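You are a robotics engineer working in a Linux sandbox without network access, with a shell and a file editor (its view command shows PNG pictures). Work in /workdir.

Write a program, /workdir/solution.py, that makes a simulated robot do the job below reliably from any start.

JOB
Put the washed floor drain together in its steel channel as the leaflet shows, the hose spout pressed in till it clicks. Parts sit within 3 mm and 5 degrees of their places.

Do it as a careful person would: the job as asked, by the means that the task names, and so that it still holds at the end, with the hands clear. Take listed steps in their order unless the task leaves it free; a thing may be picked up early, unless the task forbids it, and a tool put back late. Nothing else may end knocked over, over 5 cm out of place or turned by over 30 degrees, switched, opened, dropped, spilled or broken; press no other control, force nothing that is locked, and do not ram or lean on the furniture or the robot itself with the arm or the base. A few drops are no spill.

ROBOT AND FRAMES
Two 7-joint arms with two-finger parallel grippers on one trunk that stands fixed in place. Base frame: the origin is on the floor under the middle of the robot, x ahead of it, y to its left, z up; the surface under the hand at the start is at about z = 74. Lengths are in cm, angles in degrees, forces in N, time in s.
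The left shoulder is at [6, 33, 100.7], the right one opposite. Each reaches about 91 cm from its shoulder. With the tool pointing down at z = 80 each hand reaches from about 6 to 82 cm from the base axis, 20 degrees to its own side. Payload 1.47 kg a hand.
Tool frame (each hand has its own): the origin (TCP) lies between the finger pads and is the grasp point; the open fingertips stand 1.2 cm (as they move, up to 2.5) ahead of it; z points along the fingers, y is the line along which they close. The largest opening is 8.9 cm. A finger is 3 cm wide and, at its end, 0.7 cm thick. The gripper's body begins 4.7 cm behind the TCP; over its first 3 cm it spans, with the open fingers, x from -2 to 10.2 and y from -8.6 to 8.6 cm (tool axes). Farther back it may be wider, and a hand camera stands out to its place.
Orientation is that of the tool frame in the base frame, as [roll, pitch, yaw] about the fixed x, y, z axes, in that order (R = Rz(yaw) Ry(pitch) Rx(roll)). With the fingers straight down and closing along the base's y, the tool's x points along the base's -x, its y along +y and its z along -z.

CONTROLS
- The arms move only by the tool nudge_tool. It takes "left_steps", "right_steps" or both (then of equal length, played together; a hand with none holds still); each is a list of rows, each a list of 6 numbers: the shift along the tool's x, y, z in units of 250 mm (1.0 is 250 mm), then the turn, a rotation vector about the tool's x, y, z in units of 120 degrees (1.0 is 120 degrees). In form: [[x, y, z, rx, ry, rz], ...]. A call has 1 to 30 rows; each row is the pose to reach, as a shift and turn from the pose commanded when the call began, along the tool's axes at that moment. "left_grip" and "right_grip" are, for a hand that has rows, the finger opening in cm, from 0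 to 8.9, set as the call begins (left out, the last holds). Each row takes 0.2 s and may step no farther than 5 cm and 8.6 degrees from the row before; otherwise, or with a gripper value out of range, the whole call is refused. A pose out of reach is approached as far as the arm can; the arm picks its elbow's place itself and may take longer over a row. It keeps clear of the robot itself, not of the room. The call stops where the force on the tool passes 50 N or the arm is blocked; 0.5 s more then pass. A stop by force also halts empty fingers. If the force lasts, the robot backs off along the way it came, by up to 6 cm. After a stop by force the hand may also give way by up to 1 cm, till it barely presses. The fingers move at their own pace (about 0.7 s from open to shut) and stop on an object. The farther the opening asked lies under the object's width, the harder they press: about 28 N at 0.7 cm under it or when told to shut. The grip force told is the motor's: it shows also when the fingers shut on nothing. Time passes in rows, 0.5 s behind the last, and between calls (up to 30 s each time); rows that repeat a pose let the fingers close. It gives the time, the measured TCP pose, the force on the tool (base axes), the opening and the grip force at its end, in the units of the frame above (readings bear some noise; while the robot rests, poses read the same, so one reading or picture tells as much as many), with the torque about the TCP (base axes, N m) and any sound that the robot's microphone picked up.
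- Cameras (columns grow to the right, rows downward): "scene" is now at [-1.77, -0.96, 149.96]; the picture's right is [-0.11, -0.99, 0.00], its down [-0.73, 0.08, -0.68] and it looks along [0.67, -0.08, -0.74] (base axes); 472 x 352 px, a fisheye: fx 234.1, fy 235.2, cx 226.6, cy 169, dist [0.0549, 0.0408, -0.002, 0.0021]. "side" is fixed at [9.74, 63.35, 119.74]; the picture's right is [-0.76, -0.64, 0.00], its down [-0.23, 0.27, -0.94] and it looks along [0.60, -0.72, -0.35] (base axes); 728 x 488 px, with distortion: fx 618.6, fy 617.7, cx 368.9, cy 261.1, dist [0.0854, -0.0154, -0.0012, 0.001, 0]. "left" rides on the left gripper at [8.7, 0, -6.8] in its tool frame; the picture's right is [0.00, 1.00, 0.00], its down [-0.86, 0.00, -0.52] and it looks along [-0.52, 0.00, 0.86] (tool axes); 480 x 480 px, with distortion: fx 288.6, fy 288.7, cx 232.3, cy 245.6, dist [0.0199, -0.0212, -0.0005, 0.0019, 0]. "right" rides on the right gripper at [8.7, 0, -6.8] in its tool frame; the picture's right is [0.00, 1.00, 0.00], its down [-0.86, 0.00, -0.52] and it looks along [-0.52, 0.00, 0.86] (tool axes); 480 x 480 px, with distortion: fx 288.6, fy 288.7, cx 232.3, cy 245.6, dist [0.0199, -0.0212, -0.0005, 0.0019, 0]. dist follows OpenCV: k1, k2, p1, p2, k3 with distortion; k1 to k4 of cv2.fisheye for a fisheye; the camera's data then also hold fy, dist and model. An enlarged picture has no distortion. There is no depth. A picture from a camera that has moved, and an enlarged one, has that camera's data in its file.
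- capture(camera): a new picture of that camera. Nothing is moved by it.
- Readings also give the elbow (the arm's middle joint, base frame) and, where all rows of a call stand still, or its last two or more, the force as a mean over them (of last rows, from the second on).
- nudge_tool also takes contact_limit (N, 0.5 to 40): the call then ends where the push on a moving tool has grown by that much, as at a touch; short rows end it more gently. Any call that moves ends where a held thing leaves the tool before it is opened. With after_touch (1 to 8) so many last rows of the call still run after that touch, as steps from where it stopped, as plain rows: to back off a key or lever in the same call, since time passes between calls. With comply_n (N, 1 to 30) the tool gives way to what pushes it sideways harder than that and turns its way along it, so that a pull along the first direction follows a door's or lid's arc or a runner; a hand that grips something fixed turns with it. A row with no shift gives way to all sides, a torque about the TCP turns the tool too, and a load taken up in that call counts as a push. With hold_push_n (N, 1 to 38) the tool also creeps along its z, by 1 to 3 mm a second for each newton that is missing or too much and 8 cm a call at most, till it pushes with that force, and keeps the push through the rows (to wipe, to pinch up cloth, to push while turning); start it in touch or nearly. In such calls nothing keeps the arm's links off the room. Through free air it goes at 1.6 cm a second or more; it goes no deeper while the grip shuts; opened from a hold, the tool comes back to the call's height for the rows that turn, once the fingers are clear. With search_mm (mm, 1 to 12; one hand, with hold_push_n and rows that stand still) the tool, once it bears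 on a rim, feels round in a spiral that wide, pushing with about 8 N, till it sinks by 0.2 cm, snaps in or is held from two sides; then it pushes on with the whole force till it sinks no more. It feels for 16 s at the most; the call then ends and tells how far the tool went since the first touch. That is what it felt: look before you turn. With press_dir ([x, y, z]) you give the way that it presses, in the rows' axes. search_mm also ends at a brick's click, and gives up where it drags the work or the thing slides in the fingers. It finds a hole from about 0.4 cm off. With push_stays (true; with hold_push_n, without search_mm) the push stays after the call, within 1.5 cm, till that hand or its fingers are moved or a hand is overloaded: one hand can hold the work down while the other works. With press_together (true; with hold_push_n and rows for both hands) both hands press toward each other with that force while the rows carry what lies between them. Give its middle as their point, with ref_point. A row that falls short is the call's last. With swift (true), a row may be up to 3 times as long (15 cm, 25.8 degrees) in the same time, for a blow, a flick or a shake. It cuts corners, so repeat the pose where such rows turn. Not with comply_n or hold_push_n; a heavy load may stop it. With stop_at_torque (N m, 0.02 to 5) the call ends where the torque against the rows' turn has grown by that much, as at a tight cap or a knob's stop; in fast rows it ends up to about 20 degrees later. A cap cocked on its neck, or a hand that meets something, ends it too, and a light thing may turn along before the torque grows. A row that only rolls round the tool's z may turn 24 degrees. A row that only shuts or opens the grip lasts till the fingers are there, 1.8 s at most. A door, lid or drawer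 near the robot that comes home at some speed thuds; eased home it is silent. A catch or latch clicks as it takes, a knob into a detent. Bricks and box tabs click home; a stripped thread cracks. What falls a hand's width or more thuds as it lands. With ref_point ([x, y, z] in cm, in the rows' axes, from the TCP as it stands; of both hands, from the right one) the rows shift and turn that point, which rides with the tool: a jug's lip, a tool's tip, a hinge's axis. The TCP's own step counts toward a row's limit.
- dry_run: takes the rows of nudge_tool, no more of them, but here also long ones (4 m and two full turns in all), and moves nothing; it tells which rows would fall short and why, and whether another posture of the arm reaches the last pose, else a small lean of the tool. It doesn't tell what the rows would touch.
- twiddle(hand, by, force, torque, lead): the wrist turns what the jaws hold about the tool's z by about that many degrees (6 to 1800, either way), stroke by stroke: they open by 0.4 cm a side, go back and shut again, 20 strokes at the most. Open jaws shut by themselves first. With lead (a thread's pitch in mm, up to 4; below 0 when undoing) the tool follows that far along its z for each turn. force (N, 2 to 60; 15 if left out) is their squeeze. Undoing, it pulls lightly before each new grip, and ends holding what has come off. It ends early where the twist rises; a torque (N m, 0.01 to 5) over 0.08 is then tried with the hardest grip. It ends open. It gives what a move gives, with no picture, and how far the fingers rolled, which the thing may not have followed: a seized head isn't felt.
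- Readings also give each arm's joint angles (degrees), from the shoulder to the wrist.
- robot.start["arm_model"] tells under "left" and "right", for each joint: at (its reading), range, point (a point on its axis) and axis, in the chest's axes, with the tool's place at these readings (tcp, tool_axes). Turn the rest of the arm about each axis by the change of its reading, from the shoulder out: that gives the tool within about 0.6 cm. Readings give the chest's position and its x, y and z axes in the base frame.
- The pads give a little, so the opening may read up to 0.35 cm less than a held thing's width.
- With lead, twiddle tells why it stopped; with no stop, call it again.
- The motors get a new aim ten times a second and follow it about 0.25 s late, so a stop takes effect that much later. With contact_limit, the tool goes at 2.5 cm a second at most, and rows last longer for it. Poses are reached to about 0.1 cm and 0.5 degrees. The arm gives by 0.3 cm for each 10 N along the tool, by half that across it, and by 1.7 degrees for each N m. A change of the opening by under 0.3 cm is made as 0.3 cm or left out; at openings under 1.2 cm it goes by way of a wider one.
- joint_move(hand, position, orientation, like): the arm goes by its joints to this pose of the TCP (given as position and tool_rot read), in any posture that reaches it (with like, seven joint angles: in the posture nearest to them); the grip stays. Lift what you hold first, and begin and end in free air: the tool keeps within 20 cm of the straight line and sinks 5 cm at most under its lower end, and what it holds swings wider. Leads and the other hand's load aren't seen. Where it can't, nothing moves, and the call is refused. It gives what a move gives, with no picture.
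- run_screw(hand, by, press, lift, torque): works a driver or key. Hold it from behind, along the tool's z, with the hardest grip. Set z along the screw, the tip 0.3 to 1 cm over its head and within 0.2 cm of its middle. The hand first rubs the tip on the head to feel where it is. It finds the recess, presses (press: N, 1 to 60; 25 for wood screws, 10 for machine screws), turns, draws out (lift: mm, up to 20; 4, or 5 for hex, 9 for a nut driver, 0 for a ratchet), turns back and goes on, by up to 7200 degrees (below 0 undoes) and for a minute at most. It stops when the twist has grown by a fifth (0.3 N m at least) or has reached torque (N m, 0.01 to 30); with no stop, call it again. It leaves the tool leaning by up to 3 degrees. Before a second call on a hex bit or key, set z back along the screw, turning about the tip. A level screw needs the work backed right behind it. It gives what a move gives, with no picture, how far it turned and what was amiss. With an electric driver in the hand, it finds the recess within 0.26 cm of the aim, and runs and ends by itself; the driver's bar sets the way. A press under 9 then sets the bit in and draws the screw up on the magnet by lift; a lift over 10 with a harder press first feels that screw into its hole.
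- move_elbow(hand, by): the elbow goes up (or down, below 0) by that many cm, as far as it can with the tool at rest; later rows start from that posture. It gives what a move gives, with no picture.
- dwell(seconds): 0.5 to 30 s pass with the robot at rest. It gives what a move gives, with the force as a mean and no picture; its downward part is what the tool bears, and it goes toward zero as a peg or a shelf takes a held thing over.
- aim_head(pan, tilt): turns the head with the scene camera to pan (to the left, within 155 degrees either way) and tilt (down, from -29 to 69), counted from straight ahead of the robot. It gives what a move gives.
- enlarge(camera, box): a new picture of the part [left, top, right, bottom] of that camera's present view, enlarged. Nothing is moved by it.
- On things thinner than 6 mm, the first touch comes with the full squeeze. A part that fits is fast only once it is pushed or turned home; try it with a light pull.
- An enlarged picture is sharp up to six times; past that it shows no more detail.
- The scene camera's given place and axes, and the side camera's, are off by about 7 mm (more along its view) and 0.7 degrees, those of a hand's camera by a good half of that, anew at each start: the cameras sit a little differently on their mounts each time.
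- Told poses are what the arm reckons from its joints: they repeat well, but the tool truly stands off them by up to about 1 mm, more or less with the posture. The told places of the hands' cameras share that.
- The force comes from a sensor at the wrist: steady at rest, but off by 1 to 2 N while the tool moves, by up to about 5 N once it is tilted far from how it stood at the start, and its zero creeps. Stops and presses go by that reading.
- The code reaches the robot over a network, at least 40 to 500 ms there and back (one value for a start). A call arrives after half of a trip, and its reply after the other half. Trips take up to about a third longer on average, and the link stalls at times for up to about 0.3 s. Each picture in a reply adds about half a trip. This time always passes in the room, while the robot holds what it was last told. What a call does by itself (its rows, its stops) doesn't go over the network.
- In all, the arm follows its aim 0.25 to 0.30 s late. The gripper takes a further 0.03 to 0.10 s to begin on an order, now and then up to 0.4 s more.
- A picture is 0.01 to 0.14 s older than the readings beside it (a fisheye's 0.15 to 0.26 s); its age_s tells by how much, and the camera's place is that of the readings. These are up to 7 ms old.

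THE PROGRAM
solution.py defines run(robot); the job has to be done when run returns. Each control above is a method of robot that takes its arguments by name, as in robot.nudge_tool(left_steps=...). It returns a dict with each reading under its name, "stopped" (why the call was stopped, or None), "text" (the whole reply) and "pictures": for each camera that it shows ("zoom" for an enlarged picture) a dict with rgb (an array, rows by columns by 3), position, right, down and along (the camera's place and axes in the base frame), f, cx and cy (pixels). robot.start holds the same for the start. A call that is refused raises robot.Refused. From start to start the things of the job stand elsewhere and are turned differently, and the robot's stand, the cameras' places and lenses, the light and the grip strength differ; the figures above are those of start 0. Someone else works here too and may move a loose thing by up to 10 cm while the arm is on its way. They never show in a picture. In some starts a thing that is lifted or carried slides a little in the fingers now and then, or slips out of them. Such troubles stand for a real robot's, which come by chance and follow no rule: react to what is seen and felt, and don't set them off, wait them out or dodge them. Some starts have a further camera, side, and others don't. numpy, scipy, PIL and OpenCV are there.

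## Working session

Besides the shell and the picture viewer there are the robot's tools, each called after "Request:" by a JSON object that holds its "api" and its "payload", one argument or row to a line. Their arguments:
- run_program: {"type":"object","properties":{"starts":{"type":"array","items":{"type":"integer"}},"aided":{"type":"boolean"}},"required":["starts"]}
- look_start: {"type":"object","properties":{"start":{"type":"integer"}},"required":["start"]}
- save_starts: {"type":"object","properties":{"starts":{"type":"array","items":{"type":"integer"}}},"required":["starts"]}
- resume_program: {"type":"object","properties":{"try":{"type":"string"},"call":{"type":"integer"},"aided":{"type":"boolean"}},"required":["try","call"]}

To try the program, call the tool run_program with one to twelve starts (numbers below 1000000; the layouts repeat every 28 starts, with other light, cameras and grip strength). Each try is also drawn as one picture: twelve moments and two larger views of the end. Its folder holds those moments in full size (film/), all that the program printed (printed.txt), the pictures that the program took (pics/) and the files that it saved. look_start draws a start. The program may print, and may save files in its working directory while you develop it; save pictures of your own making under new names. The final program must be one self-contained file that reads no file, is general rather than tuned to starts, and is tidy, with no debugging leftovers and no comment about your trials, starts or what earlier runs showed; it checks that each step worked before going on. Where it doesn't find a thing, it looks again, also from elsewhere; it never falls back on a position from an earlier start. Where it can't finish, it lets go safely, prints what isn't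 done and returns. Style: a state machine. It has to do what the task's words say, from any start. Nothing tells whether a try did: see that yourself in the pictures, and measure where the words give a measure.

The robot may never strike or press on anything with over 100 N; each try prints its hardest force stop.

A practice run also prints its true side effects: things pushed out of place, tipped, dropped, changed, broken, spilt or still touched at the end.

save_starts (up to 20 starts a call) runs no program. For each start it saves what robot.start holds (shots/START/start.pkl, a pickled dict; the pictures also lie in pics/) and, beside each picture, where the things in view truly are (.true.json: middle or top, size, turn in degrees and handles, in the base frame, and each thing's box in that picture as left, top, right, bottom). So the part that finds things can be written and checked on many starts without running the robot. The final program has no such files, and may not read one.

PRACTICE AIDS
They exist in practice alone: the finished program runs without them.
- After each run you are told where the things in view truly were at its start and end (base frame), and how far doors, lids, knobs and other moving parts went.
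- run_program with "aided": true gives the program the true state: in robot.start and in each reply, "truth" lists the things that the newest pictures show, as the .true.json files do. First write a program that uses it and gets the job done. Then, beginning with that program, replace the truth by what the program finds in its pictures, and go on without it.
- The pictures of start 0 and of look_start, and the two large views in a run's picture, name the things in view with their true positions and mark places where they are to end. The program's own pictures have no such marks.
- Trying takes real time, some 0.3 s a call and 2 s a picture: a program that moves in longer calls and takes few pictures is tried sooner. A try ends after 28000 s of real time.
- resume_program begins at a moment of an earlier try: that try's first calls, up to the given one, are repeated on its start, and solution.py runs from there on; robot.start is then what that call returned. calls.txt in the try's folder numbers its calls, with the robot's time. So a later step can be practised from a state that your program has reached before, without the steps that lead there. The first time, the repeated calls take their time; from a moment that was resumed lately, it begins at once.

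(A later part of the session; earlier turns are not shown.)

```bash
cd /workdir; cat dev/src/60_job*
```

```text
# ---------------------------------------------------------------- the job

class State(Enum):
    PREPARE = auto()
    SURVEY = auto()
    CALIBRATE = auto()
    TAKE_STOCK = auto()
    NEXT_PART = auto()
    SEARCH = auto()
    FIND = auto()
    PLAN = auto()
    MAKE_ROOM = auto()
    DRAW_NEAR = auto()
    PICK = auto()
    INSPECT = auto()
    HAND_OVER = auto()
    PUT_DOWN = auto()
    SEAT = auto()
    CHECK = auto()
    PRESS = auto()
    REVIEW = auto()
    RECOVER = auto()
    LET_GO = auto()
    FINISH = auto()
    END = auto()


@dataclass
class Move:
    """A planned step: the state that carries it out, with the hand, the grip, the pose and the route that it needs."""
    cost: float = np.inf
    state: State = None
    hand: Hand = None
    grip: Grip = None
    target: np.ndarray = None
    route: np.ndarray = None


def cheapest(moves):
    return min(moves, key=lambda move: move.cost, default=Move())


@dataclass
class Effort:
    """What has been tried with the present part, so that no failure is repeated in the same way."""
    clicks: int = 0             # those heard before it
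    steps: int = 0
    troubles: int = 0
    troubles_in_hand: int = 0
    searches: int = 0
    presses: int = 0
    last_seen: np.ndarray = None
    picks: list = field(default_factory=list)
    refusing_seats: list = field(default_factory=list)
    false_spots: list = field(default_factory=list)
    poor_views: list = field(default_factory=list)


TABLE = 74
# Where a hand looks over the table from, round by round: x, y (to its own side), z, heading (outward), lean.
OVERVIEWS = ((50, 20, 112, 0, 42), (56, 38, 111, -10, 36), (42, 4, 112, 0, 36), (62, 14, 111, 0, 22),
             (44, 46, 112, 20, 40), (44, 24, 112, 0, 12))
HEAD_PANS = (0, 12, -12)
CALIBRATION_LEANS = ((45, 55), (0, 10), (0, 10), (0, 10), (45, 55))
GLIMPSED, SURE, PLAIN = 1.2, 1.4, 1.9   # scores by which a thing counts as seen from afar, from close by, beyond doubt
SUPPORTED = 0.36                        # the share of its outline that has to show where a thing is expected
# How a held part may have slid: along the tool's x and z, and about its y.
SMALL_SLIPS = ((0, 0, 0), (0, 0, 14), (0, 0, -14), (0.6, 0, 0), (-0.6, 0, 0), (0, 0.6, 0))
LARGE_SLIPS = tuple(product((0, -1.2, 1.2), (0, 1), (0, -20, 20, -40, 40, -65, 65)))
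NUDGES = ((0, 0), (0, 0.15), (0, -0.15), (0.15, 0), (-0.15, 0))
PUSHES = (24, 33, 40)
GIVE = 0.07                             # how far arm and fingers give, in cm for each newton
GRIP_ERROR = 0.15                       # by how much a grip may turn out tighter at the seat than it was planned
SHOVE = 4                               # how far in all the channel may be pushed to make room
DRAW = 5                                # how far the grate is drawn nearer at a time
MOST_STEPS = 100                        # for one part


class Job:
    def __init__(self, robot):
        self.link = Link(robot)
        self.hands = left, right = Hand(self.link, 'left'), Hand(self.link, 'right')
        left.other, right.other = right, left
        self.table = TABLE
        self.leaflet, self.channel = Thing(KINDS['leaflet']), Thing(KINDS['channel'])
        self.parts = [Thing(KINDS[name]) for name in ORDER]
        self.grate = self.parts[ORDER.index('grate')]
        self.hand, self.part, self.move, self.effort = left, None, None, Effort()
        self.overviews, self.rounds, self.reviews, self.calibrated, self.lost = [], 0, 0, False, False
        self.shoved = np.zeros(3)

    def run(self, state=State.PREPARE):
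        while state is not State.END:
            self.effort.steps += 1
            if self.effort.steps > MOST_STEPS and state is not State.FINISH:
                state = State.LET_GO
            try:
                state = getattr(self, state.name.lower())()
            except Trouble as trouble:
                print(f'{state.name}: {trouble}')
                self.lost |= isinstance(trouble, Lost)
                state = {State.LET_GO: State.FINISH, State.FINISH: State.END}.get(state, State.RECOVER)
        missing = [part.kind.name for part in self.parts if not part.done]
        print('Not done: ' + ', '.join(missing) if missing else 'The drain is put together.')

    # ---- what is known

    def others(self, *things):
        return [t for t in (self.leaflet, self.channel, *self.parts) if t.pose is not None and t not in things]

    def scene(self, *without):
        return Scene(self.table, self.others(*without, *(hand.load for hand in self.hands)))

    @property
    def drain(self):
        return [self.channel] + [part for part in self.parts if part.done]

    @property
    def cover(self):
        """The thing by which the drain's place is told: the grate once it is on, till then the channel."""
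        return self.grate if self.grate.done else self.channel

    @property
    def free_seats(self):
        """The poses in the channel's frame that the present part may end in."""
        kind = self.part.kind
        taken = [part.seat for part in self.drain if part.kind is kind]
        return np.concatenate([seat @ kind.spins for seat in kind.seats if all(apart(seat, T)[0] > 1 for T in taken)])

    @property
    def clicked(self):
        return self.link.clicks > self.effort.clicks

    def misfit(self, part):
        """A part's shift from its seat, and its angle to it."""
        T = inv(self.channel.pose) @ part.pose
        angle = apart(part.seat, T)[1] if part.kind.spin else angle_between(T[:3, 2], UP)
        return put(T, part.shape.middle) - put(part.seat, part.shape.middle), angle

    def entered(self, part):
        """Whether a part stands in the guide that leads to its seat."""
        off, angle = self.misfit(part)
        return norm(off[:2]) < 0.8 and off[2] < part.kind.mouth + 0.3 and angle < 16

    def place_drain(self, T):
        """Takes T for the cover's pose, and moves the whole drain with it."""
        cover = self.cover
        T = min(T @ cover.kind.spins, key=lambda spun: apart(spun, cover.pose)[1])
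        self.channel.pose = flattened(T if cover is self.channel else T @ inv(cover.seat))
        for part in self.drain[1:]:
            part.pose = self.channel.pose @ part.seat

    def nearest_hand(self, point):
        return min(self.hands, key=lambda hand: norm(point - hand.arm.shoulder) - 5 * (hand is self.hand))

    def use(self, hand):
        hand.other.park(self.scene())
        self.hand = hand
        return hand

    # ---- measuring

    def take_overviews(self):
        x, y, z, heading, lean = OVERVIEWS[self.rounds % len(OVERVIEWS)]
        self.rounds += 1
        self.overviews = []
        for hand in (self.hand, self.hand.other):
            goal = shift(x, y * hand.arm.side, z) @ aim(heading * hand.arm.side, lean)
            self.use(hand).travel(goal, self.scene(), WIDEST)
            self.overviews.append(hand.look())
            if hand.camera.table_tint is None:
                hand.camera.table_tint = np.median(self.overviews[-1].tint()[0][100:300].reshape(-1, 2), axis=0)

    def score(self, kind, T, views, others):
        """How well the views bear out a thing, less what speaks against that place."""
        middle = put(T, kind.shape.middle)
        disproved = sum(norm(middle - spot) < 2.5 for spot in self.effort.false_spots)
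        colourless = kind.colour == 'grey' and kind.seats and middle[2] > self.table + 6
        absurd = len(views) > 1 and self.calibrated and not Scene(self.table, others).bears(kind.shape, T)
        return judge(kind, T, views, others) - 0.3 * disproved + 0.3 * bool(colourless) - 0.6 * absurd

    def spot(self, things, spread):
        """Looks for these things in the overviews; the best matches get their places first."""
        others, found = self.others(), []
        for kind, view in product(dict.fromkeys(thing.kind for thing in things), self.overviews):
            for T in search(kind, view, np.array([62, view.eye[1], self.table]), 45, others, spread):
                found.append((self.score(kind, T, self.overviews, others), Thing(kind, T)))
        for score, match in sorted(found, key=lambda pair: -pair[0]):
            wanted = [thing for thing in things if thing.kind is match.kind and thing.pose is None]
            if score > GLIMPSED and wanted and not any(match.overlaps(other) for other in self.others()):
                wanted[0].pose = match.pose

    def spot_leaflet(self):
        """Looks for the leaflet, whose print faces the robot, with the head's camera: only that one sees all of it."""
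        kind, others = self.leaflet.kind, self.others(self.leaflet)
        self.link.call('aim_head', pan=HEAD_PANS[self.rounds % len(HEAD_PANS)], tilt=44)
        picture = self.link.call('enlarge', camera='scene', box=[100, 45, 355, 300])['pictures']['zoom']
        view = View.of(picture, Camera(), np.vstack([hand.balls for hand in self.hands]))
        matcher = Matcher(view, kind, np.array([85, 0, self.table]), others)
        rests = np.array([kind.resting(*kind.tilts, heading) for heading in range(-40, 41, 8)])
        guesses = [matcher.best(shift(85, y, self.table + z) @ rests, 15)[1]
                   for y, z in product((-25, 0, 25), (0, -2.5, 2.5))]
        T, support = best_fit(LEAFLET, guesses, [view], others, (3, 3, 3, 0.02, 0.02, 0.3))
        if support > SUPPORTED and judge(kind, T, [view], others) > SURE:
            self.leaflet.pose = shift(*T[:2, 3], self.table) @ kind.resting(*kind.tilts, heading_of(T))

    def measure_leaflet(self):
        """Draws the leaflet's pose onto the overviews, which show its foot."""
        leaflet = self.leaflet
        if leaflet.pose is not None:
            guesses = [shift(x, y, 0) @ leaflet.pose for x, y in product((0, -2, 2), repeat=2)]
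            T, support = best_fit(LEAFLET, guesses, self.overviews, self.others(leaflet), ON_TABLE)
            leaflet.pose = T if support > SUPPORTED + 0.14 else leaflet.pose

    def ranked(self, poses, views):
        """Poses of the present part with their scores, the likeliest first."""
        kind, others = self.part.kind, self.others(self.part)
        scored = [(self.score(kind, T, views, others), T) for T in poses
                  if not any(Thing(kind, T).overlaps(other) for other in others if other.kind is kind)]
        return sorted(scored, key=lambda pair: -pair[0]) or [(0, None)]

    def refitted(self, ranking, views, spread):
        """The best of a ranking's first poses once they are fitted to all these views, with its score."""
        shape, others = self.part.shape, self.others(self.part)
        poses = [best_fit(shape, [T], views, others, spread)[0] for score, T in ranking[:4] if score]
        return self.ranked(poses, views)[0]

    def measure_drain(self, views):
        cover = self.cover
        T, support = best_fit(cover.shape, [cover.pose], views, self.others(cover), LEVEL)
        if support < SUPPORTED:
            raise Trouble('the channel is not where it was')
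        self.place_drain(T)

    def search_drain(self, view, spread):
        """The cover's pose in a view, wherever it may have been moved; None if it does not show."""
        cover, others = self.cover, self.others(*self.drain)
        poses = search(cover.kind, view, cover.pose[:3, 3], 14, others, spread, 2)
        poses.append(best_fit(cover.shape, [cover.pose], [view], others, spread)[0])
        T = max(poses, key=lambda T: judge(cover.kind, T, [view], others))
        if fit(cover.shape, T, [view], others, spread, FINE)[1] > SUPPORTED:
            return min(T @ cover.kind.spins, key=lambda spun: apart(spun, cover.pose)[1])
        return None

    def spot_loose_grate(self, view):
        """Looks whether the grate lies askew on the channel and hides it."""
        grate, others = self.grate, self.others(self.grate, *self.drain)
        if not (grate.done or grate is self.part) or any(hand.load is grate for hand in self.hands):
            return False
        poses = search_tumbled(grate.kind, view, [put(self.channel.pose, (0, 0, 11.6))], 8, others)
        T, support = best_fit(GRATE, poses, [view], others, LOOSE)
        if support > SUPPORTED + 0.08:
            grate.pose, grate.done = T, False
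        return grate.pose is T

    def locate_drain(self, hand):
        """Finds the drain afresh, in two views that agree; returns them."""
        views, found = [], []
        for _ in range(4):
            views.append(hand.look_at(self.channel.top, self.scene(), views, margin=2 if found else 12))
            T = self.search_drain(views[-1], LEVEL)
            if T is None and self.spot_loose_grate(views[-1]):
                T = self.search_drain(views[-1], LEVEL)
            if T is not None:
                found = [view for view in found if apart(T, self.cover.pose)[0] < 1] + views[-1:]
                self.place_drain(T)
            if len(found) == 2:
                self.measure_drain(found)
                return found
        raise Trouble('the channel does not show')

    def measure_load(self, hand, views):
        """Finds how the held part sits in the fingers."""
        part, tool = hand.load, hand.pose
        for slips in (SMALL_SLIPS, LARGE_SLIPS):
            guesses = [tool @ shift(x, 0, z) @ turn('y', a) @ inv(hand.grip.pose) for x, z, a in slips]
            T, support = best_fit(part.shape, guesses, views, self.others(part), IN_HAND, tool[:3, :3])
            if support > SUPPORTED + 0.08:
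                break
        if support < SUPPORTED:
            raise Trouble(f'the {part.kind.name} does not show in the fingers')
        part.pose, hand.grip = T, replace(hand.grip, pose=inv(T) @ tool)

    def leave(self, climb):
        """Lets go and rises; a part that clings to a finger is gripped again."""
        hand, part = self.hand, self.part
        hand.release(hand.grip.width + LOOSENING)
        inward = put(inv(hand.grip.pose), part.shape.middle)[1]
        if abs(inward) > 1.5 and not part.kind.spin:
            hand.move(hand.pose @ shift(0, np.sign(inward) * LOOSENING / 2, 0))
            hand.set_fingers(hand.grip.width + 2 * LOOSENING)
        before = hand.pose
        hand.rise(3)
        view, others = hand.look(part.middle + 1.5 * UP, part.shape.radius + 3), self.others(part)
        stayed = fit(part.shape, part.pose, [view], others, LOOSE)
        came = fit(part.shape, hand.pose @ inv(before) @ part.pose, [view], others, LOOSE)
        if came[1] > max(stayed[1], SUPPORTED) and came[0][2, 3] - part.pose[2, 3] > 2:
            part.pose = hand.pose @ inv(hand.grip.pose)
            hand.take(part, hand.grip)
            raise Trouble(f'the {part.kind.name} clings to a finger')
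        hand.rise(climb - 3)

    # ---- planning

    def plan_seat(self, hand, grip):
        if not grip.final:
            return Move()
        kind, seats = self.part.kind, self.free_seats
        scene = replace(self.scene(self.part), slack=GRIP_ERROR if hand.load else 0)
        places = self.channel.pose @ shift(0, 0, kind.entry - OVERRUN) @ seats
< truncated lines 313-508 >
...-3:], margin=8)
        poses = search(kind, view, np.r_[middle[:2], self.table], 18, others)
        if self.ranked(poses, [view])[0][0] < SURE or place == 'drain':
            poses += search_tumbled(kind, view, perches, reach, others, 4 * len(perches))
        score, T = self.ranked(poses, [view])[0]
        if score < GLIMPSED:
            effort.poor_views.append(view)
            return State.SEARCH
        part.pose = T
        return State.FIND

    def find(self):
        """Looks at the part from two sides, to know where and how it lies."""
        part, kind, effort = self.part, self.part.kind, self.effort
        if part.pose is None:
            return State.SEARCH
        hand, others, middle = self.use(self.nearest_hand(part.middle)), self.others(part), part.middle
        views = [hand.look_at(part.top, self.scene(), effort.poor_views[-2:], margin=4)]
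        resting = self.ranked(search(kind, views[0], np.r_[middle[:2], self.table], 4, others, count=2), views)
        tumbled = [(0, None)]
        if resting[0][0] < PLAIN:
            poses = search_tumbled(kind, views[0], [middle], 3, others, 5)
            tumbled = self.ranked(poses + [best_fit(kind.shape, [part.pose], views, others, LOOSE)[0]], views)
        score = max(resting[0][0], tumbled[0][0])
        if score > GLIMPSED:
            part.pose = (resting if resting[0][0] == score else tumbled)[0][1]
            views.append(hand.look_at(part.top, self.scene(), views, margin=4))
            resting, tumbled = self.refitted(resting, views, LEVEL), self.refitted(tumbled, views, LOOSE)
            score, T = resting if resting[0] > tumbled[0] - 0.08 else tumbled
        if score < SURE:
            effort.false_spots.append(middle)
            effort.poor_views.append(views[0])
            part.pose = part.pose if effort.last_seen is None else None
            return State.SEARCH
        part.pose, effort.searches, effort.last_seen = T, 0, None
        part.seat = min(self.free_seats, key=lambda seat: apart(self.channel.pose @ seat, T) @ (1, 0.02))
        return State.CHECK if self.entered(part) else State.PLAN

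    def plan(self):
        """Chooses hand and grip: one that also seats the part if it can be, else one that leads to such a grip."""
        grips, best = self.part.kind.grips, Move()
        for pick in self.picks([grip for grip in grips if grip.final], lambda: best.cost):
            best = cheapest([best, replace(pick, cost=pick.cost + self.plan_seat(pick.hand, pick.grip).cost)])
        if best.cost > 8:
            best = self.plan_detour(grips, cheapest([best, self.plan_shove()]))
        if best.cost > 12:
            best = self.plan_detour(self.part.pinches(), best)
        if np.isinf(best.cost) and self.part is self.grate:
            best = self.plan_draw()
        if np.isinf(best.cost):
            raise Trouble(f'there is no way to take the {self.part.kind.name}')
        self.move = best
        return best.state

    def make_room(self):
        """Pushes the channel a little way off a part that lies too close to it to be taken."""
        hand, start = self.use(self.move.hand), self.move.target
        hand.travel(shift(0, 0, 6) @ start, self.scene(), WIDEST)
        if not hand.feel(start, 6, 0.4):
            raise Trouble('the fingers met something')
        self.shoved += unit(self.move.route[:3, 3]) * SHOVE
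        hand.feel(self.move.route @ start, 30, 0.25)
        hand.move(start)
        self.locate_drain(hand)
        return State.FIND

    def draw_near(self):
        """Draws the grate toward the robot when its collar lies out of reach."""
        hand, start, way = self.use(self.move.hand), self.move.target, self.move.route
        hand.travel(shift(0, 0, HEADROOM + 1.8) @ start, self.scene(), 3)
        if not hand.feel(shift(0, 0, 0.5) @ start, 6, 0.5) or hand.feel(shift(0, 0, -1.6) @ start, 6, 0.15):
            raise Trouble('the grate is not where it was')
        down = (-UP @ hand.pose[:3, :3]).tolist()
        hand.play([hand.pose] * 3 + line(hand.pose, way @ hand.pose, 0.4, 2), hold_push_n=10, press_dir=down)
        self.grate.pose = way @ self.grate.pose
        hand.rise(4)
        return State.FIND

    def pick(self):
        part, grip, hand, effort = self.part, self.move.grip, self.use(self.move.hand), self.effort
        planned, relative, top = part.pose, inv(part.pose) @ self.move.target, self.move.route[-1]
        aside = top[:3, 3] * (1, 1, 0)
        hand.travel(top @ self.move.target, self.scene(), grip.opening)
        for stop in (aside if aside.any() else 3 * UP, 0 * UP, None):
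            view = hand.look(part.middle, part.shape.radius + 1.5)
            part.pose, support = fit(part.shape, part.pose, [view], self.others(part), ON_TABLE)
            if support < SUPPORTED - 0.06 or (apart(part.pose, planned) > (0.8, 8)).any():
                part.pose = planned
                effort.picks.append(self.move.target)
                raise Lost(f'the {part.kind.name} is not where it was')
            if stop is not None and not hand.feel(shift(stop) @ part.pose @ relative, 6, 0.5 if stop.any() else 0.3):
                effort.picks.append(self.move.target)
                raise Trouble('the fingers met something')
        hand.trim(part.pose @ relative)
        effort.picks.append(self.move.target)
        effort.clicks, effort.troubles_in_hand, effort.presses = self.link.clicks, 0, 0
        part.pose = part.swivelled(grip.swivel)
        hand.take(part, grip)
        for way in [aside + 0.3 * UP] * int(aside.any()) + [2 * UP]:
            if not hand.feel(shift(way) @ hand.pose, 12, 0.4):
                hand.release(grip.opening)
                raise Trouble(f'the {part.kind.name} is caught')
        hand.rise(top[2, 3] - 2)
        return State.INSPECT

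    def inspect(self):
        """Looks at the part in the fingers and decides how it goes on from there."""
        hand, part = self.hand, self.part
        self.measure_load(hand, [hand.look(part.middle, part.shape.radius + 1.5)])
        self.move = self.plan_seat(hand, hand.grip)
        if np.isinf(self.move.cost):
            self.move = self.plan_regrip(hand, hand.grip, self.seating_grips(hand.other))
        if np.isinf(self.move.cost):
            raise Trouble(f'there is no way on with the {part.kind.name}')
        return self.move.state

    def hand_over(self):
        part, grip, giver, taker = self.part, self.move.grip, self.use(self.hand), self.hand.other
        giver.travel(self.move.target @ giver.grip.pose, self.scene())
        taker.travel(part.pose @ grip.pose @ shift(0, 0, -STANDOFF), self.scene(), grip.opening)
        for back in (3, 0):
            self.measure_load(giver, [hand.look(part.middle, part.shape.radius + 1.5) for hand in self.hands])
            if (apart(part.pose, self.move.target) > (1, 10)).any():
                raise Trouble(f'the {part.kind.name} has slid in the fingers')
            if not taker.feel(part.pose @ grip.pose @ shift(0, 0, -back), 5, 0.3):
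                raise Trouble('the hands met')
        taker.trim(part.pose @ grip.pose)
        taker.take(part, grip)
        self.hand = taker
        giver.release(giver.grip.opening)
        giver.move(giver.pose @ shift(0, 0, -STANDOFF))
        giver.park(self.scene())
        return State.INSPECT

    def put_down(self):
        hand, place = self.use(self.hand), self.move.target
        hand.travel(shift(0, 0, HEADROOM + 1.8) @ place @ hand.grip.pose, self.scene())
        if hand.feel(shift(0, 0, 1) @ place @ hand.grip.pose, 5, 0.5):
            hand.feel(shift(0, 0, -0.2) @ place @ hand.grip.pose, 4, 0.15)
        self.effort.picks.clear()
        self.leave(HEADROOM + 1.8)
        return State.FIND

    def seat(self):
        part, kind, hand = self.part, self.part.kind, self.use(self.hand)

        def goal(height, nudge=(0, 0)):
            return self.channel.pose @ shift(*nudge, height) @ part.seat @ hand.grip.pose

        def height():
            return part.pose[2, 3] - (self.channel.pose @ part.seat)[2, 3]

        part.seat = self.move.target
        climb = self.scene().climb(kind.shape, self.channel.pose @ part.seat)
        if kind.shape is GRATE:
            self.uncover_drain()
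        hand.travel(goal(climb), self.scene())
        if kind.shape is not GRATE:
            self.measure_drain([hand.look()])
        for nudge in NUDGES:
            for above, force in ((kind.mouth + 0.6, 5), (kind.mouth + 0.6, None)):
                self.measure_load(hand, [hand.look(part.middle, kind.shape.radius + 1.5)])
                if (apart(hand.pose, goal(height())) > (1.2, 5)).any():
                    hand.rise(climb - height())
                    return State.INSPECT
                if not force:
                    hand.trim(goal(above, nudge))
                elif not hand.feel(goal(above, nudge), force, 0.4):
                    raise Trouble(f'the {kind.name} met something on its way down')
            for force in (4.5, 11):
                free = hand.feel(goal(kind.entry - (0.15 if kind.entry else 0.7), nudge), force, 0.15)
                if free and not kind.entry and height() < -0.4:
                    raise Trouble(f'nothing bears the {kind.name}')
                if height() < kind.entry + 0.3:
                    self.leave(climb)
                    return State.CHECK
            hand.rise(kind.mouth + 0.6 - height())
        self.effort.refusing_seats.append(part.seat)
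        raise Trouble(f'the {kind.name} does not go in')

    def uncover_drain(self):
        """Lets the free hand measure the channel, which the held grate hides from the other."""
        hand = self.hand
        if beside(put(inv(self.channel.pose) @ self.part.pose, GRATE.sparse)) < 0:
            hand.travel(shift(0, 20 * hand.arm.side, 0) @ hand.pose, self.scene())
        self.locate_drain(hand.other)
        hand.other.park(self.scene())

    def check(self):
        """Measures the part against its place, from two sides."""
        part, kind, hand, effort, views = self.part, self.part.kind, self.hand, self.effort, []
        for _ in range(2):
            views.append(hand.look_at(part.top, self.scene(), effort.poor_views[-2:] + views, margin=5))
        self.measure_drain(views)
        seat = self.channel.pose @ part.seat
        guesses = seat, part.pose, shift(0, 0, kind.mouth) @ seat
        T, support = best_fit(kind.shape, guesses, views, self.others(part), LOOSE)
        if support < SUPPORTED:
            effort.poor_views += views
            raise Trouble(f'the {kind.name} does not show in its place')
        part.pose = T
        off, angle = self.misfit(part)
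        snug = self.clicked if kind.clicks else off[2] < 0.1 and angle < 1.5
        if norm(off) < 0.26 and angle < 3.5 and (snug or not kind.pusher or effort.presses >= 2):
            part.done = True
            print(f'The {kind.name} sits within {10 * norm(off):.1f} mm and {angle:.1f} degrees of its place.')
            return State.NEXT_PART
        return State.PRESS if kind.pusher and self.entered(part) and effort.presses < len(PUSHES) else State.PLAN

    def press(self):
        """Pushes the part home with both fingertips, harder each time."""
        part, kind, scene = self.part, self.part.kind, self.scene(self.part)
        opening, height = kind.pusher
        places, moves = self.channel.pose @ part.seat @ kind.spins, []
        for hand, lean in product(self.hands, (0, 10, 20)):
            tips = Grip(shift(0, 0, height) @ fingertips(0, lean, opening), opening)
            cost, i = plan_release(hand.arm, tips, places, scene, 7)
            if i is not None:
                cost += lean / 5 + (hand is not self.hand)
                moves.append(Move(cost, State.PRESS, hand, tips, places[i] @ tips.pose))
        if not moves:
            raise Trouble(f'the {kind.name} cannot be reached to press it')
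        hand, home = self.use(cheapest(moves).hand), cheapest(moves).target
        relative, above = inv(self.channel.pose) @ home, max(self.misfit(part)[0][2], 0) + 0.7
        hand.travel(shift(0, 0, 7.5) @ home, self.scene(), opening)
        self.measure_drain([hand.look()])
        home = self.channel.pose @ relative
        hand.feel(shift(0, 0, above) @ home, 5, 0.4)
        for force in PUSHES[self.effort.presses:]:
            if hand.asked != opening:
                hand.set_fingers(opening)
            hand.trim(shift(0, 0, above) @ home)
            hand.feel(shift(0, 0, -0.3 - GIVE * force) @ home, force, 0.18)
            hand.release(opening + LOOSENING)
            hand.move(shift(0, 0, above) @ home)
            if self.clicked or not kind.clicks:
                break
        self.effort.presses += 1
        hand.rise(7)
        part.pose = self.channel.pose @ part.seat
        return State.CHECK

    def review(self):
        """Before the grate hides them: are the basket and the combs still in their places?"""
        self.reviews += 1
        views = self.locate_drain(self.hand)
        for part in self.drain[1:]:
            if not part.kind.pusher:
                part.pose, support = fit(part.shape, part.pose, views, self.others(part), LOOSE)
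                off, angle = self.misfit(part)
                part.done = support > SUPPORTED - 0.06 and norm(off) < 0.28 and angle < 4.5
        return State.FIND if all(part.done for part in self.parts[:self.parts.index(self.part)]) else State.NEXT_PART

    def recover(self):
        """Gets the hands clear and looks afresh; a part that gives trouble in the fingers is laid down."""
        holder, effort = next((hand for hand in self.hands if hand.load), None), self.effort
        if not self.calibrated:
            return State.SURVEY
        if self.lost and self.part.pose is not None:
            effort.last_seen, effort.searches, self.part.pose = self.part.middle, 0, None
        for hand in self.hands:
            hand.back_off(self.scene())
        self.hand = holder or self.hand
        self.locate_drain(self.use(self.hand))
        self.lost, effort.troubles = False, effort.troubles + 1
        if holder:
            effort.troubles_in_hand += 1
            self.move = self.plan_put_down(holder, holder.grip) if effort.troubles_in_hand % 3 == 0 else Move()
            return self.move.state if np.isfinite(self.move.cost) else State.INSPECT
        return State.FIND if self.part and effort.troubles % 3 else State.TAKE_STOCK

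    def let_go(self):
        """Lays down whatever is held."""
        for hand in self.hands:
            if hand.load:
                self.hand, self.move = hand, self.plan_put_down(hand, hand.grip)
                if np.isfinite(self.move.cost):
                    self.put_down()
        return State.FINISH

    def finish(self):
        for hand in (self.hand, self.hand.other):
            hand.park(self.scene())
        return State.END


def run(robot):
    Job(robot).run()
```

```bash
cd /workdir; sed -n 305,515p dev/src/60_job.py
```

```text
    # ---- planning

    def plan_seat(self, hand, grip):
        if not grip.final:
            return Move()
        kind, seats = self.part.kind, self.free_seats
        scene = replace(self.scene(self.part), slack=GRIP_ERROR if hand.load else 0)
        places = self.channel.pose @ shift(0, 0, kind.entry - OVERRUN) @ seats
        detour = [apart(hand.pose, place @ grip.pose) @ (0.01, 0.004) * bool(hand.load) for place in places]
        refused = [sum(2 * (apart(seat, T) < (1, 20)).sum() for T in self.effort.refusing_seats) for seat in seats]
        climb = scene.climb(kind.shape, places[0])
        cost, i = plan_release(hand.arm, grip, places, scene, climb, np.add(detour, refused))
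        return Move(cost, State.SEAT, hand, grip, None if i is None else seats[i])

    def seating_grips(self, hand):
        """A few different grips with which this hand could seat the part."""
        grips = [grip for grip in self.part.kind.grips if not grip.swivel]
        return distinct(grips, 4, lambda grip: np.isfinite(self.plan_seat(hand, grip).cost))

    def plan_hand_over(self, hand, grip, takes):
        kind, scene, moves = self.part.kind, self.scene(self.part), []
        for take in takes:
            cost, place, taken = plan_handover(hand.arm, grip, hand.other.arm, take, kind, scene)
            if place is not None:
                moves.append(Move(3 + cost + taken.cost, State.HAND_OVER, hand, taken, place))
        return cheapest(moves)

    def plan_put_down(self, hand, grip):
        """The best way to lay the held part on a free spot: upright, else as it can rest, else to tip over."""
        kind, scene, moves = self.part.kind, self.scene(self.part), []
        spots = np.array([(x, y, self.table + 2) for x, y in product(range(36, 69, 4), range(-40, 41, 4))], float)
        room = Scene(-np.inf, scene.things).room(dots(spots, kind.shape.radius), 7)
        cost = np.abs(spots[:, :2] - (46, 10 * hand.arm.side)).sum(1) / 6 - room
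        spots = spots[np.argsort(np.where(room > 1, cost, np.inf))[:min((room > 1).sum(), 12):2]]
        ways = [(12 if tilt else 6, [T @ kind.spins for T in rests]) for tilt, rests in zip(kind.tilts, kind.rests)]
        ways.append((16, [kind.grounded(aim(heading, 10) @ inv(grip.pose)) for heading in range(0, 360, 20)]))
        for penalty, rests in ways:
            places = np.array([shift(x, y, self.table) @ rests for x, y, _ in spots]).reshape(-1, 4, 4)
            places = places[(places @ grip.pose)[:, 2, 2] < -0.4]
            if len(places):
                aside = np.abs(places[:, 1, 3]) / 30
                cost, i = plan_release(hand.arm, grip, shift(0, 0, 0.15) @ places, scene, HEADROOM + 1.8, aside)
                moves.append(Move(cost + penalty, State.PUT_DOWN, hand, grip, None if i is None else places[i]))
        return cheapest(moves)

    def plan_regrip(self, hand, grip, takes):
        """The best way to a new grip: one of those that the other hand takes, or any after laying the part down."""
        return cheapest([self.plan_hand_over(hand, grip, takes), self.plan_put_down(hand, grip)])

    def plan_shove(self):
        """The best way to push the channel off the part, with both fingers against one of its sides."""
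        points = put(inv(self.channel.pose) @ self.part.pose, self.part.shape.sparse)
        scene, loose, moves = self.scene(), Scene(-np.inf, self.others(*self.drain)), []
        if points[:, 2].max() > 7 or beside(points) > 7:
            return Move()
        for heading, hand in product((0, 90, 180, 270), self.hands):
            frame, way = self.channel.pose @ turn('z', heading), turn('z', heading)[:3, 0] * SHOVE
            swept = np.concatenate([put(self.channel.pose, CHANNEL.sparse + p) for p in steps(0 * way, way, 1)[2:]])
            gain = beside(points - way) - beside(points)
            in_all = norm(self.shoved + frame[:3, 0] * SHOVE)
            if gain < 1 or in_all > SHOVE + 0.5 or loose.room(dots(swept)).min() < 0.3:
                continue
            side = frame @ shift(-np.abs(way) @ CHANNEL.half / SHOVE - 2.6, 0, 7.8)
            poses = np.array([side @ aim(back, lean) @ shift(0, 0, -fingertip(WIDEST))
                              for back, lean in product((0, 180), (0, 12, -12))])
            push = shift(frame[:3, 0] * (SHOVE + 1))
            tightness, strain = partial(scene.tightness, [WIDEST]), hand.arm.solve(push @ poses)[1]
            cost, i, _ = best_pose(hand.arm, poses, scene, tightness, [route(6)], strain)
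            if i is not None:
                moves.append(Move(16 + cost - gain, State.MAKE_ROOM, hand, None, poses[i], push))
        return cheapest(moves)

    def plan_draw(self):
        """The best way to draw the grate nearer over the table, with both fingertips on its face."""
        grate, scene, loose, moves = self.grate, self.scene(), Scene(-np.inf, self.others(self.grate)), []
        spots = put(grate.pose, list(product(range(-12, 13, 3), (-4.4, 0, 4.4), (0.9,))))
        for hand, bearing in product(self.hands, (0, -30, 30, -55, 55)):
            x, y, _ = grate.middle - hand.arm.shoulder
            heading = np.degrees(np.arctan2(y, x))
            way = turn('z', heading + bearing)[:3, 0] * -DRAW
            swept = np.concatenate([put(shift(p) @ grate.pose, GRATE.sparse) for p in steps(0 * way, way, 1)[2:]])
            if loose.room(dots(swept)).min() < 0.5:
                continue
            poses = np.array([shift(p) @ fingertips(heading, lean, 3) for p in spots for lean in range(15, 51, 5)])
            lever = np.abs(np.cross(unit(way), poses[:, :3, 3] - grate.middle)[:, 2])
            cost, i, _ = best_pose(hand.arm, poses, scene, partial(scene.tightness, [3]), [route(4, way)], lever / 4)
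            if i is not None:
                moves.append(Move(cost + abs(bearing) / 20, State.DRAW_NEAR, hand, None, poses[i], shift(way)))
        return cheapest(moves)

    def picks(self, grips, worth=lambda: np.inf):
        """The ways to take the part with these grips, as long as they cost less than is worth it."""
        part, scene = self.part, self.scene(self.part)
        routes = [route(scene.climb(part.shape, part.pose), aside) for aside in ways_out(part, self.channel)]
        for grip, hand in product(grips, self.hands if routes else ()):
            if grip.cost >= worth():
                return
            cost, goal, shifts = plan_pick(hand.arm, part, grip, scene, routes, self.effort.picks)
            if grip.cost + cost < worth():
                yield Move(grip.cost + cost, State.PICK, hand, grip, goal, shifts)

    def plan_detour(self, grips, best):
        """The best of these picks that leads on to a new grip, if it is better than best."""
        picks = sorted(self.picks(grips), key=lambda pick: pick.cost)
        for hand in self.hands:
            own = {id(pick.grip): pick for pick in picks if pick.hand is hand}
            takes = self.seating_grips(hand.other) if own else []
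            for grip in distinct((pick.grip for pick in own.values()), 6):
                pick = own[id(grip)]
                if pick.cost + 3 < best.cost:
                    best = cheapest([best, replace(pick, cost=pick.cost + self.plan_regrip(hand, grip, takes).cost)])
        return best

    # ---- states

    def prepare(self):
        for hand in self.hands:
            hand.swing(hand.home)
        return State.SURVEY

    def survey(self):
        for hand in (self.hand, self.hand.other):
            hand.park(self.scene())
        self.channel.pose = None
        self.spot_leaflet()
        self.take_overviews()
        self.spot([self.channel], ROUGHLY_LEVEL)
        if self.channel.pose is None or (self.leaflet.pose is None and self.rounds < 3):
            return State.SURVEY
        return State.CALIBRATE

    def calibrate(self):
        """Learns from several views of the channel how each camera sits on its mount."""
        reference = None
        for hand in (self.hand, self.hand.other):
            self.use(hand)
            views, poses, poor = [], [], []
            while len(views) < len(CALIBRATION_LEANS):
                view = hand.look_at(self.channel.top, self.scene(), views + poor, leans=CALIBRATION_LEANS[len(views)])
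                T = self.search_drain(view, ROUGHLY_LEVEL)
                if T is None and len(poor) < 3:
                    poor.append(view)
                elif T is None or (poses and apart(T, poses[0])[0] > 3):
                    raise Trouble('the channel is not where it was')
                else:
                    views.append(view)
                    poses.append(T)
            T = fit_mount(hand.camera, CHANNEL, views, poses)
            others, spread = self.others(self.channel), (1, 1, 1, 0.005, 0.005, 0.3)
            T, support = fit(CHANNEL, T, views, others, spread, FINE, camera=hand.camera)
            if support < SUPPORTED:
                raise Trouble(f'the {hand.name} camera\'s views do not agree')
            if reference is not None and apart(T, reference)[0] < 0.4:
                hand.bias = hand.bias + reference[:3, 3] - T[:3, 3]
            else:
                reference = T
        self.place_drain(reference)
        self.table, self.calibrated, self.effort = reference[2, 3], True, Effort()
        return State.TAKE_STOCK

    def take_stock(self):
        """Finds what is still loose on the table in overviews; what is missing is looked for once more."""
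        loose = [part for part in self.parts if not part.done]
        for part in loose:
            if part.pose is not None and part.middle[2] < self.table + 5:
                part.pose = None
        for _ in range(2):
            missing = [part for part in loose if part.pose is None]
            if missing:
                if not self.overviews:
                    self.take_overviews()
                self.measure_leaflet()
                self.spot([part for part in missing if part is self.grate], ON_TABLE)
                self.spot([part for part in missing if part is not self.grate], ON_TABLE)
            self.overviews = []
        return State.FIND if self.part else State.NEXT_PART

    def next_part(self):
        waiting = [part for part in self.parts if not part.done]
        if not waiting:
            return State.FINISH
        self.part, self.effort = waiting[0], Effort(self.link.clicks)
        return State.REVIEW if self.part.shape is GRATE and self.reviews < 3 else State.FIND

    def search(self):
        """Looks for the part in turn around its last place, in the drain, all over the table and under the channel."""
        part, kind, effort, channel = self.part, self.part.kind, self.effort, self.channel.pose
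        if part.pose is not None:
            effort.last_seen, part.pose = part.middle, None
        place, effort.searches = ('around', 'drain', 'table', 'under')[effort.searches % 4], effort.searches + 1
        if place == 'table' or effort.last_seen is None and effort.searches == 1:
            return State.TAKE_STOCK
        if place == 'around' and effort.last_seen is not None:
            below = shift(*effort.last_seen[:2], self.table)
            points = put(below, [(7 + kind.shape.radius) * turn('z', a)[:3, 0] for a in range(0, 360, 20)])
            perches, reach = put(below, [0.45 * kind.shape.radius * UP]), 10
        elif place == 'under':
            points = put(channel, [(x, (-1) ** (effort.searches // 4) * 4.5, 2) for x in range(-14, 15, 2)])
            perches, reach = put(channel, [(x, 0, 2) for x in (-8, 8)]), 8
        else:
            points, height = self.channel.top, 12 if self.grate.done or part is self.grate else 9.3
            perches, reach = put(channel, [(x, 0, height) for x in (-11, -4, 4, 11)]), 5
        middle, others = points.mean(0), self.others(part)
        view = self.use(self.nearest_hand(middle)).look_at(points, self.scene(), effort.poor_views[-3:], margin=8)
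        poses = search(kind, view, np.r_[middle[:2], self.table], 18, others)
        if self.ranked(poses, [view])[0][0] < SURE or place == 'drain':
            poses += search_tumbled(kind, view, perches, reach, others, 4 * len(perches))
        score, T = self.ranked(poses, [view])[0]
        if score < GLIMPSED:
            effort.poor_views.append(view)
            return State.SEARCH
```

```bash
cd /workdir; cat dev/src/50_hand.py
```

```text
# ---------------------------------------------------------------- the robot

class Trouble(Exception):
    """A step did not work out."""


class Lost(Trouble):
    """The part is not where it should be."""


class Link:
    """The robot's controls, with its latest readings and a count of the clicks it has heard."""

    def __init__(self, robot):
        self.robot, self.reading, self.clicks = robot, dict(robot.start), 0

    def call(self, control, **arguments):
        try:
            reply = getattr(self.robot, control)(**arguments)
        except self.robot.Refused as refusal:
            raise Trouble(f'{control} was refused: {refusal}') from refusal
        self.reading.update(reply)
        self.clicks += bool(re.search('heard:.*(snap|click)', reply['text']))
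        return reply


class Hand:
    """One arm with its gripper and camera, and the part that it holds."""

    def __init__(self, link, name):
        self.link, self.name, self.arm, self.camera = link, name, Arm(link.reading, name), Camera()
        self.bias = np.zeros(3)     # added to its readings, so that both hands agree on where the channel is
        self.lens = View.of(link.reading['pictures'][name], Camera(), None)
        self.lens_pose = inv(self.pose) @ self.lens.told
        self.home = shift(30, 50 * self.arm.side, 108) @ aim(0, 15)
        self.other = self.load = self.grip = None
        self.asked = WIDEST

    def read(self, what):
        return np.array(self.link.reading[f'{self.name}_{what}'], float)

    @property
    def pose(self):
        return shift(self.read('position') + self.bias) @ turn('xyz', self.read('tool_rot'))

    @property
    def posture(self):
        return self.read('joint angles')

    @property
    def width(self):
        return float(self.read('width'))

    @property
    def balls(self):
        return np.vstack([placed(sweep(self.width), self.pose), self.arm.limbs(self.posture[None])[0]])

    @property
    def load_balls(self):
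        """What it holds, as balls in the tool's frame."""
        points = put(inv(self.grip.pose), self.load.shape.sparse) if self.load else np.zeros((0, 3))
        return dots(points, 0.3)

    @property
    def bulk(self):
        return np.vstack([self.balls, placed(self.load_balls, self.pose)])

    def look(self, point=None, radius=None):
        """A picture of the surroundings of a point, or of all that the camera sees."""
        size = self.lens.size.min()
        corner, side = np.zeros(2), size
        if point is not None:
            local = put(inv(self.pose @ self.lens_pose @ self.camera.mount), point)
            depth = max(local[2], 1)
            side = np.clip(2 * radius * self.lens.focus * norm(local) / depth ** 2, size / 5, size)
            corner = np.clip(local[:2] / depth * self.lens.focus + self.lens.centre - side / 2, 0, size - side)
        reply = self.link.call('enlarge', camera=self.name, box=[int(v) for v in (*corner, *(corner + side))])
        view = View.of(reply['pictures']['zoom'], self.camera, np.vstack([self.balls, self.other.balls]))
        view.told = shift(self.bias) @ view.told
        self.mind_loads()
        return view

    def mind_loads(self):
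        """Keeps track of what the hands hold, and notices when it is gone."""
        for hand in (self.other, self):
            part = hand.load
            if part:
                part.pose = hand.pose @ inv(hand.grip.pose)
                if hand.width < hand.asked + 0.2:
                    hand.load = None
                    raise Lost(f'the {part.kind.name} has slipped out of the fingers')

    def play(self, poses, opening=None, **options):
        """Runs through these poses; tells whether it got to the end."""
        if opening is not None:
            options[f'{self.name}_grip'] = self.asked = float(np.clip(opening, 0, WIDEST))
        for chunk in np.array_split(poses, (len(poses) + 29) // 30):
            start = self.pose
            rows = [np.r_[put(inv(start), T[:3, 3]) / 25, rotation_vector(start, T) / 120].tolist() for T in chunk]
            reply = self.link.call('nudge_tool', **{f'{self.name}_steps': rows}, **options)
            options.pop(f'{self.name}_grip', None)
            self.mind_loads()
            if reply['stopped'] or (apart(self.pose, chunk[-1]) > (1, 4)).any():
                return False
        return True

    def set_fingers(self, opening):
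        self.play([self.pose] * 4, opening)

    def take(self, part, grip):
        self.set_fingers(grip.width - 1)
        if not -0.55 < self.width - grip.width < 0.35:
            raise Trouble(f'the fingers closed to {self.width:.1f} cm on the {part.kind.name}')
        self.load, self.grip = part, replace(grip, pose=inv(part.pose) @ self.pose)

    def release(self, opening):
        self.load = None
        self.set_fingers(opening)

    def back_off(self, scene):
        """Gets clear of whatever it was near to, and unwinds an arm that has twisted out of its usual posture."""
        if not self.load and self.read('grip_force') > 2.5:
            self.set_fingers(self.width + LOOSENING)
        if gap(self.bulk, self.other.bulk) < 4 and not self.load:
            self.move(self.pose @ shift(0, 0, -STANDOFF))
        self.lift(scene)
        q, cost = self.arm.solve(shift(0, 0, 9) @ self.pose[None])
        if np.isfinite(cost[0]) and np.abs(q[0] - self.posture).max() > 70 and gap(self.bulk, self.other.bulk) > 15:
            self.rise(9)
            self.swing(self.pose)

    def move(self, goal):
        """Goes straight to goal through free air; coming off a push, that takes a second go."""
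        for _ in range(2):
            if self.play(line(self.pose, goal, 2, 4) + [goal]):
                return
            if self.link.reading['stopped']:
                break
        raise Trouble(f'the {self.name} hand was held up')

    def feel(self, goal, force, step):
        """Goes straight toward goal until the force has grown by so much; tells whether it got there."""
        return self.play(line(self.pose, goal, step, 2), contact_limit=force)

    def trim(self, goal):
        """Takes out what is left between the tool and goal."""
        if (apart(self.pose, goal) > (0.07, 0.4)).any():
            self.move(goal)

    def rise(self, height):
        if height > 0.1:
            self.move(shift(0, 0, height) @ self.pose)

    def lift(self, scene):
        """Rises to the travelling height."""
        self.rise(scene.aloft().table + 1 - (self.bulk[:, 2] - self.bulk[:, 3]).min())

    def swing(self, goal):
        """Goes to goal by its joints, into the posture that the planner reckons with; this takes much free air."""
        angles = Rotation.from_matrix(goal[:3, :3]).as_euler('xyz', degrees=True)
        self.link.call('joint_move', hand=self.name, position=(goal[:3, 3] - self.bias).tolist(),
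                       orientation=angles.tolist(), like=self.arm.solve(goal[None])[0][0].tolist())
        self.link.call('dwell', seconds=0.5)
        self.mind_loads()
        if (apart(self.pose, goal) > (1, 4)).any():
            raise Trouble(f'the {self.name} hand did not arrive')

    def raise_elbow(self):
        """Brings the elbow back up if it has drifted aside."""
        q, cost = self.arm.solve(self.pose[None])
        if np.isinf(cost[0]) or norm(self.arm.forward(q)[1][0, 3] - self.read('elbow')) > 5:
            self.link.call('move_elbow', hand=self.name, by=15)
            self.mind_loads()

    def way_to(self, goal, scene, opening=None):
        width = max(self.width, opening or 0)
        return plan_way(self.arm, self.posture, goal, width, self.load_balls, scene, self.other.bulk)

    def travel(self, goal, scene, opening=None):
        """Goes to goal around everything in the scene; where it falls short, it plans anew."""
        self.lift(scene)
        for _ in range(3):
            way = self.way_to(goal, scene.aloft(), opening)
            if way is None:
                raise Trouble(f'there is no free way for the {self.name} hand')
            rows, stride = [self.pose], (2.2, 4.5) if self.load else (3.2, 6.5)
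            for T, following in zip(way, [*way[1:], goal]):
                if (apart(rows[-1], following) > stride).any():
                    rows.append(T)
            for leg in np.array_split(rows[1:] + [goal, goal], len(rows) // 13 + 1):
                arrived, opening = self.play(leg, opening), None
                if 'force' in (self.link.reading['stopped'] or ''):
                    raise Trouble(f'the {self.name} hand met something')
                self.raise_elbow()
                if not arrived:
                    break
            else:
                return
        raise Trouble(f'the {self.name} hand did not arrive')

    def park(self, scene):
        if apart(self.pose, self.home)[0] > 3:
            self.travel(self.home, scene)

    def look_at(self, points, scene, earlier=(), margin=2, leans=range(-30, 61, 15)):
        """Goes to where these points show well, and takes a picture of them."""
        middle = points.mean(0)
        for goal in plan_looks(self, points, scene, earlier, leans):
            if self.way_to(goal, scene) is not None:
                self.travel(goal, scene)
                return self.look(middle, norm(points - middle, axis=1).max() + margin)
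        raise Trouble(f'the {self.name} hand finds no place to look from')
```

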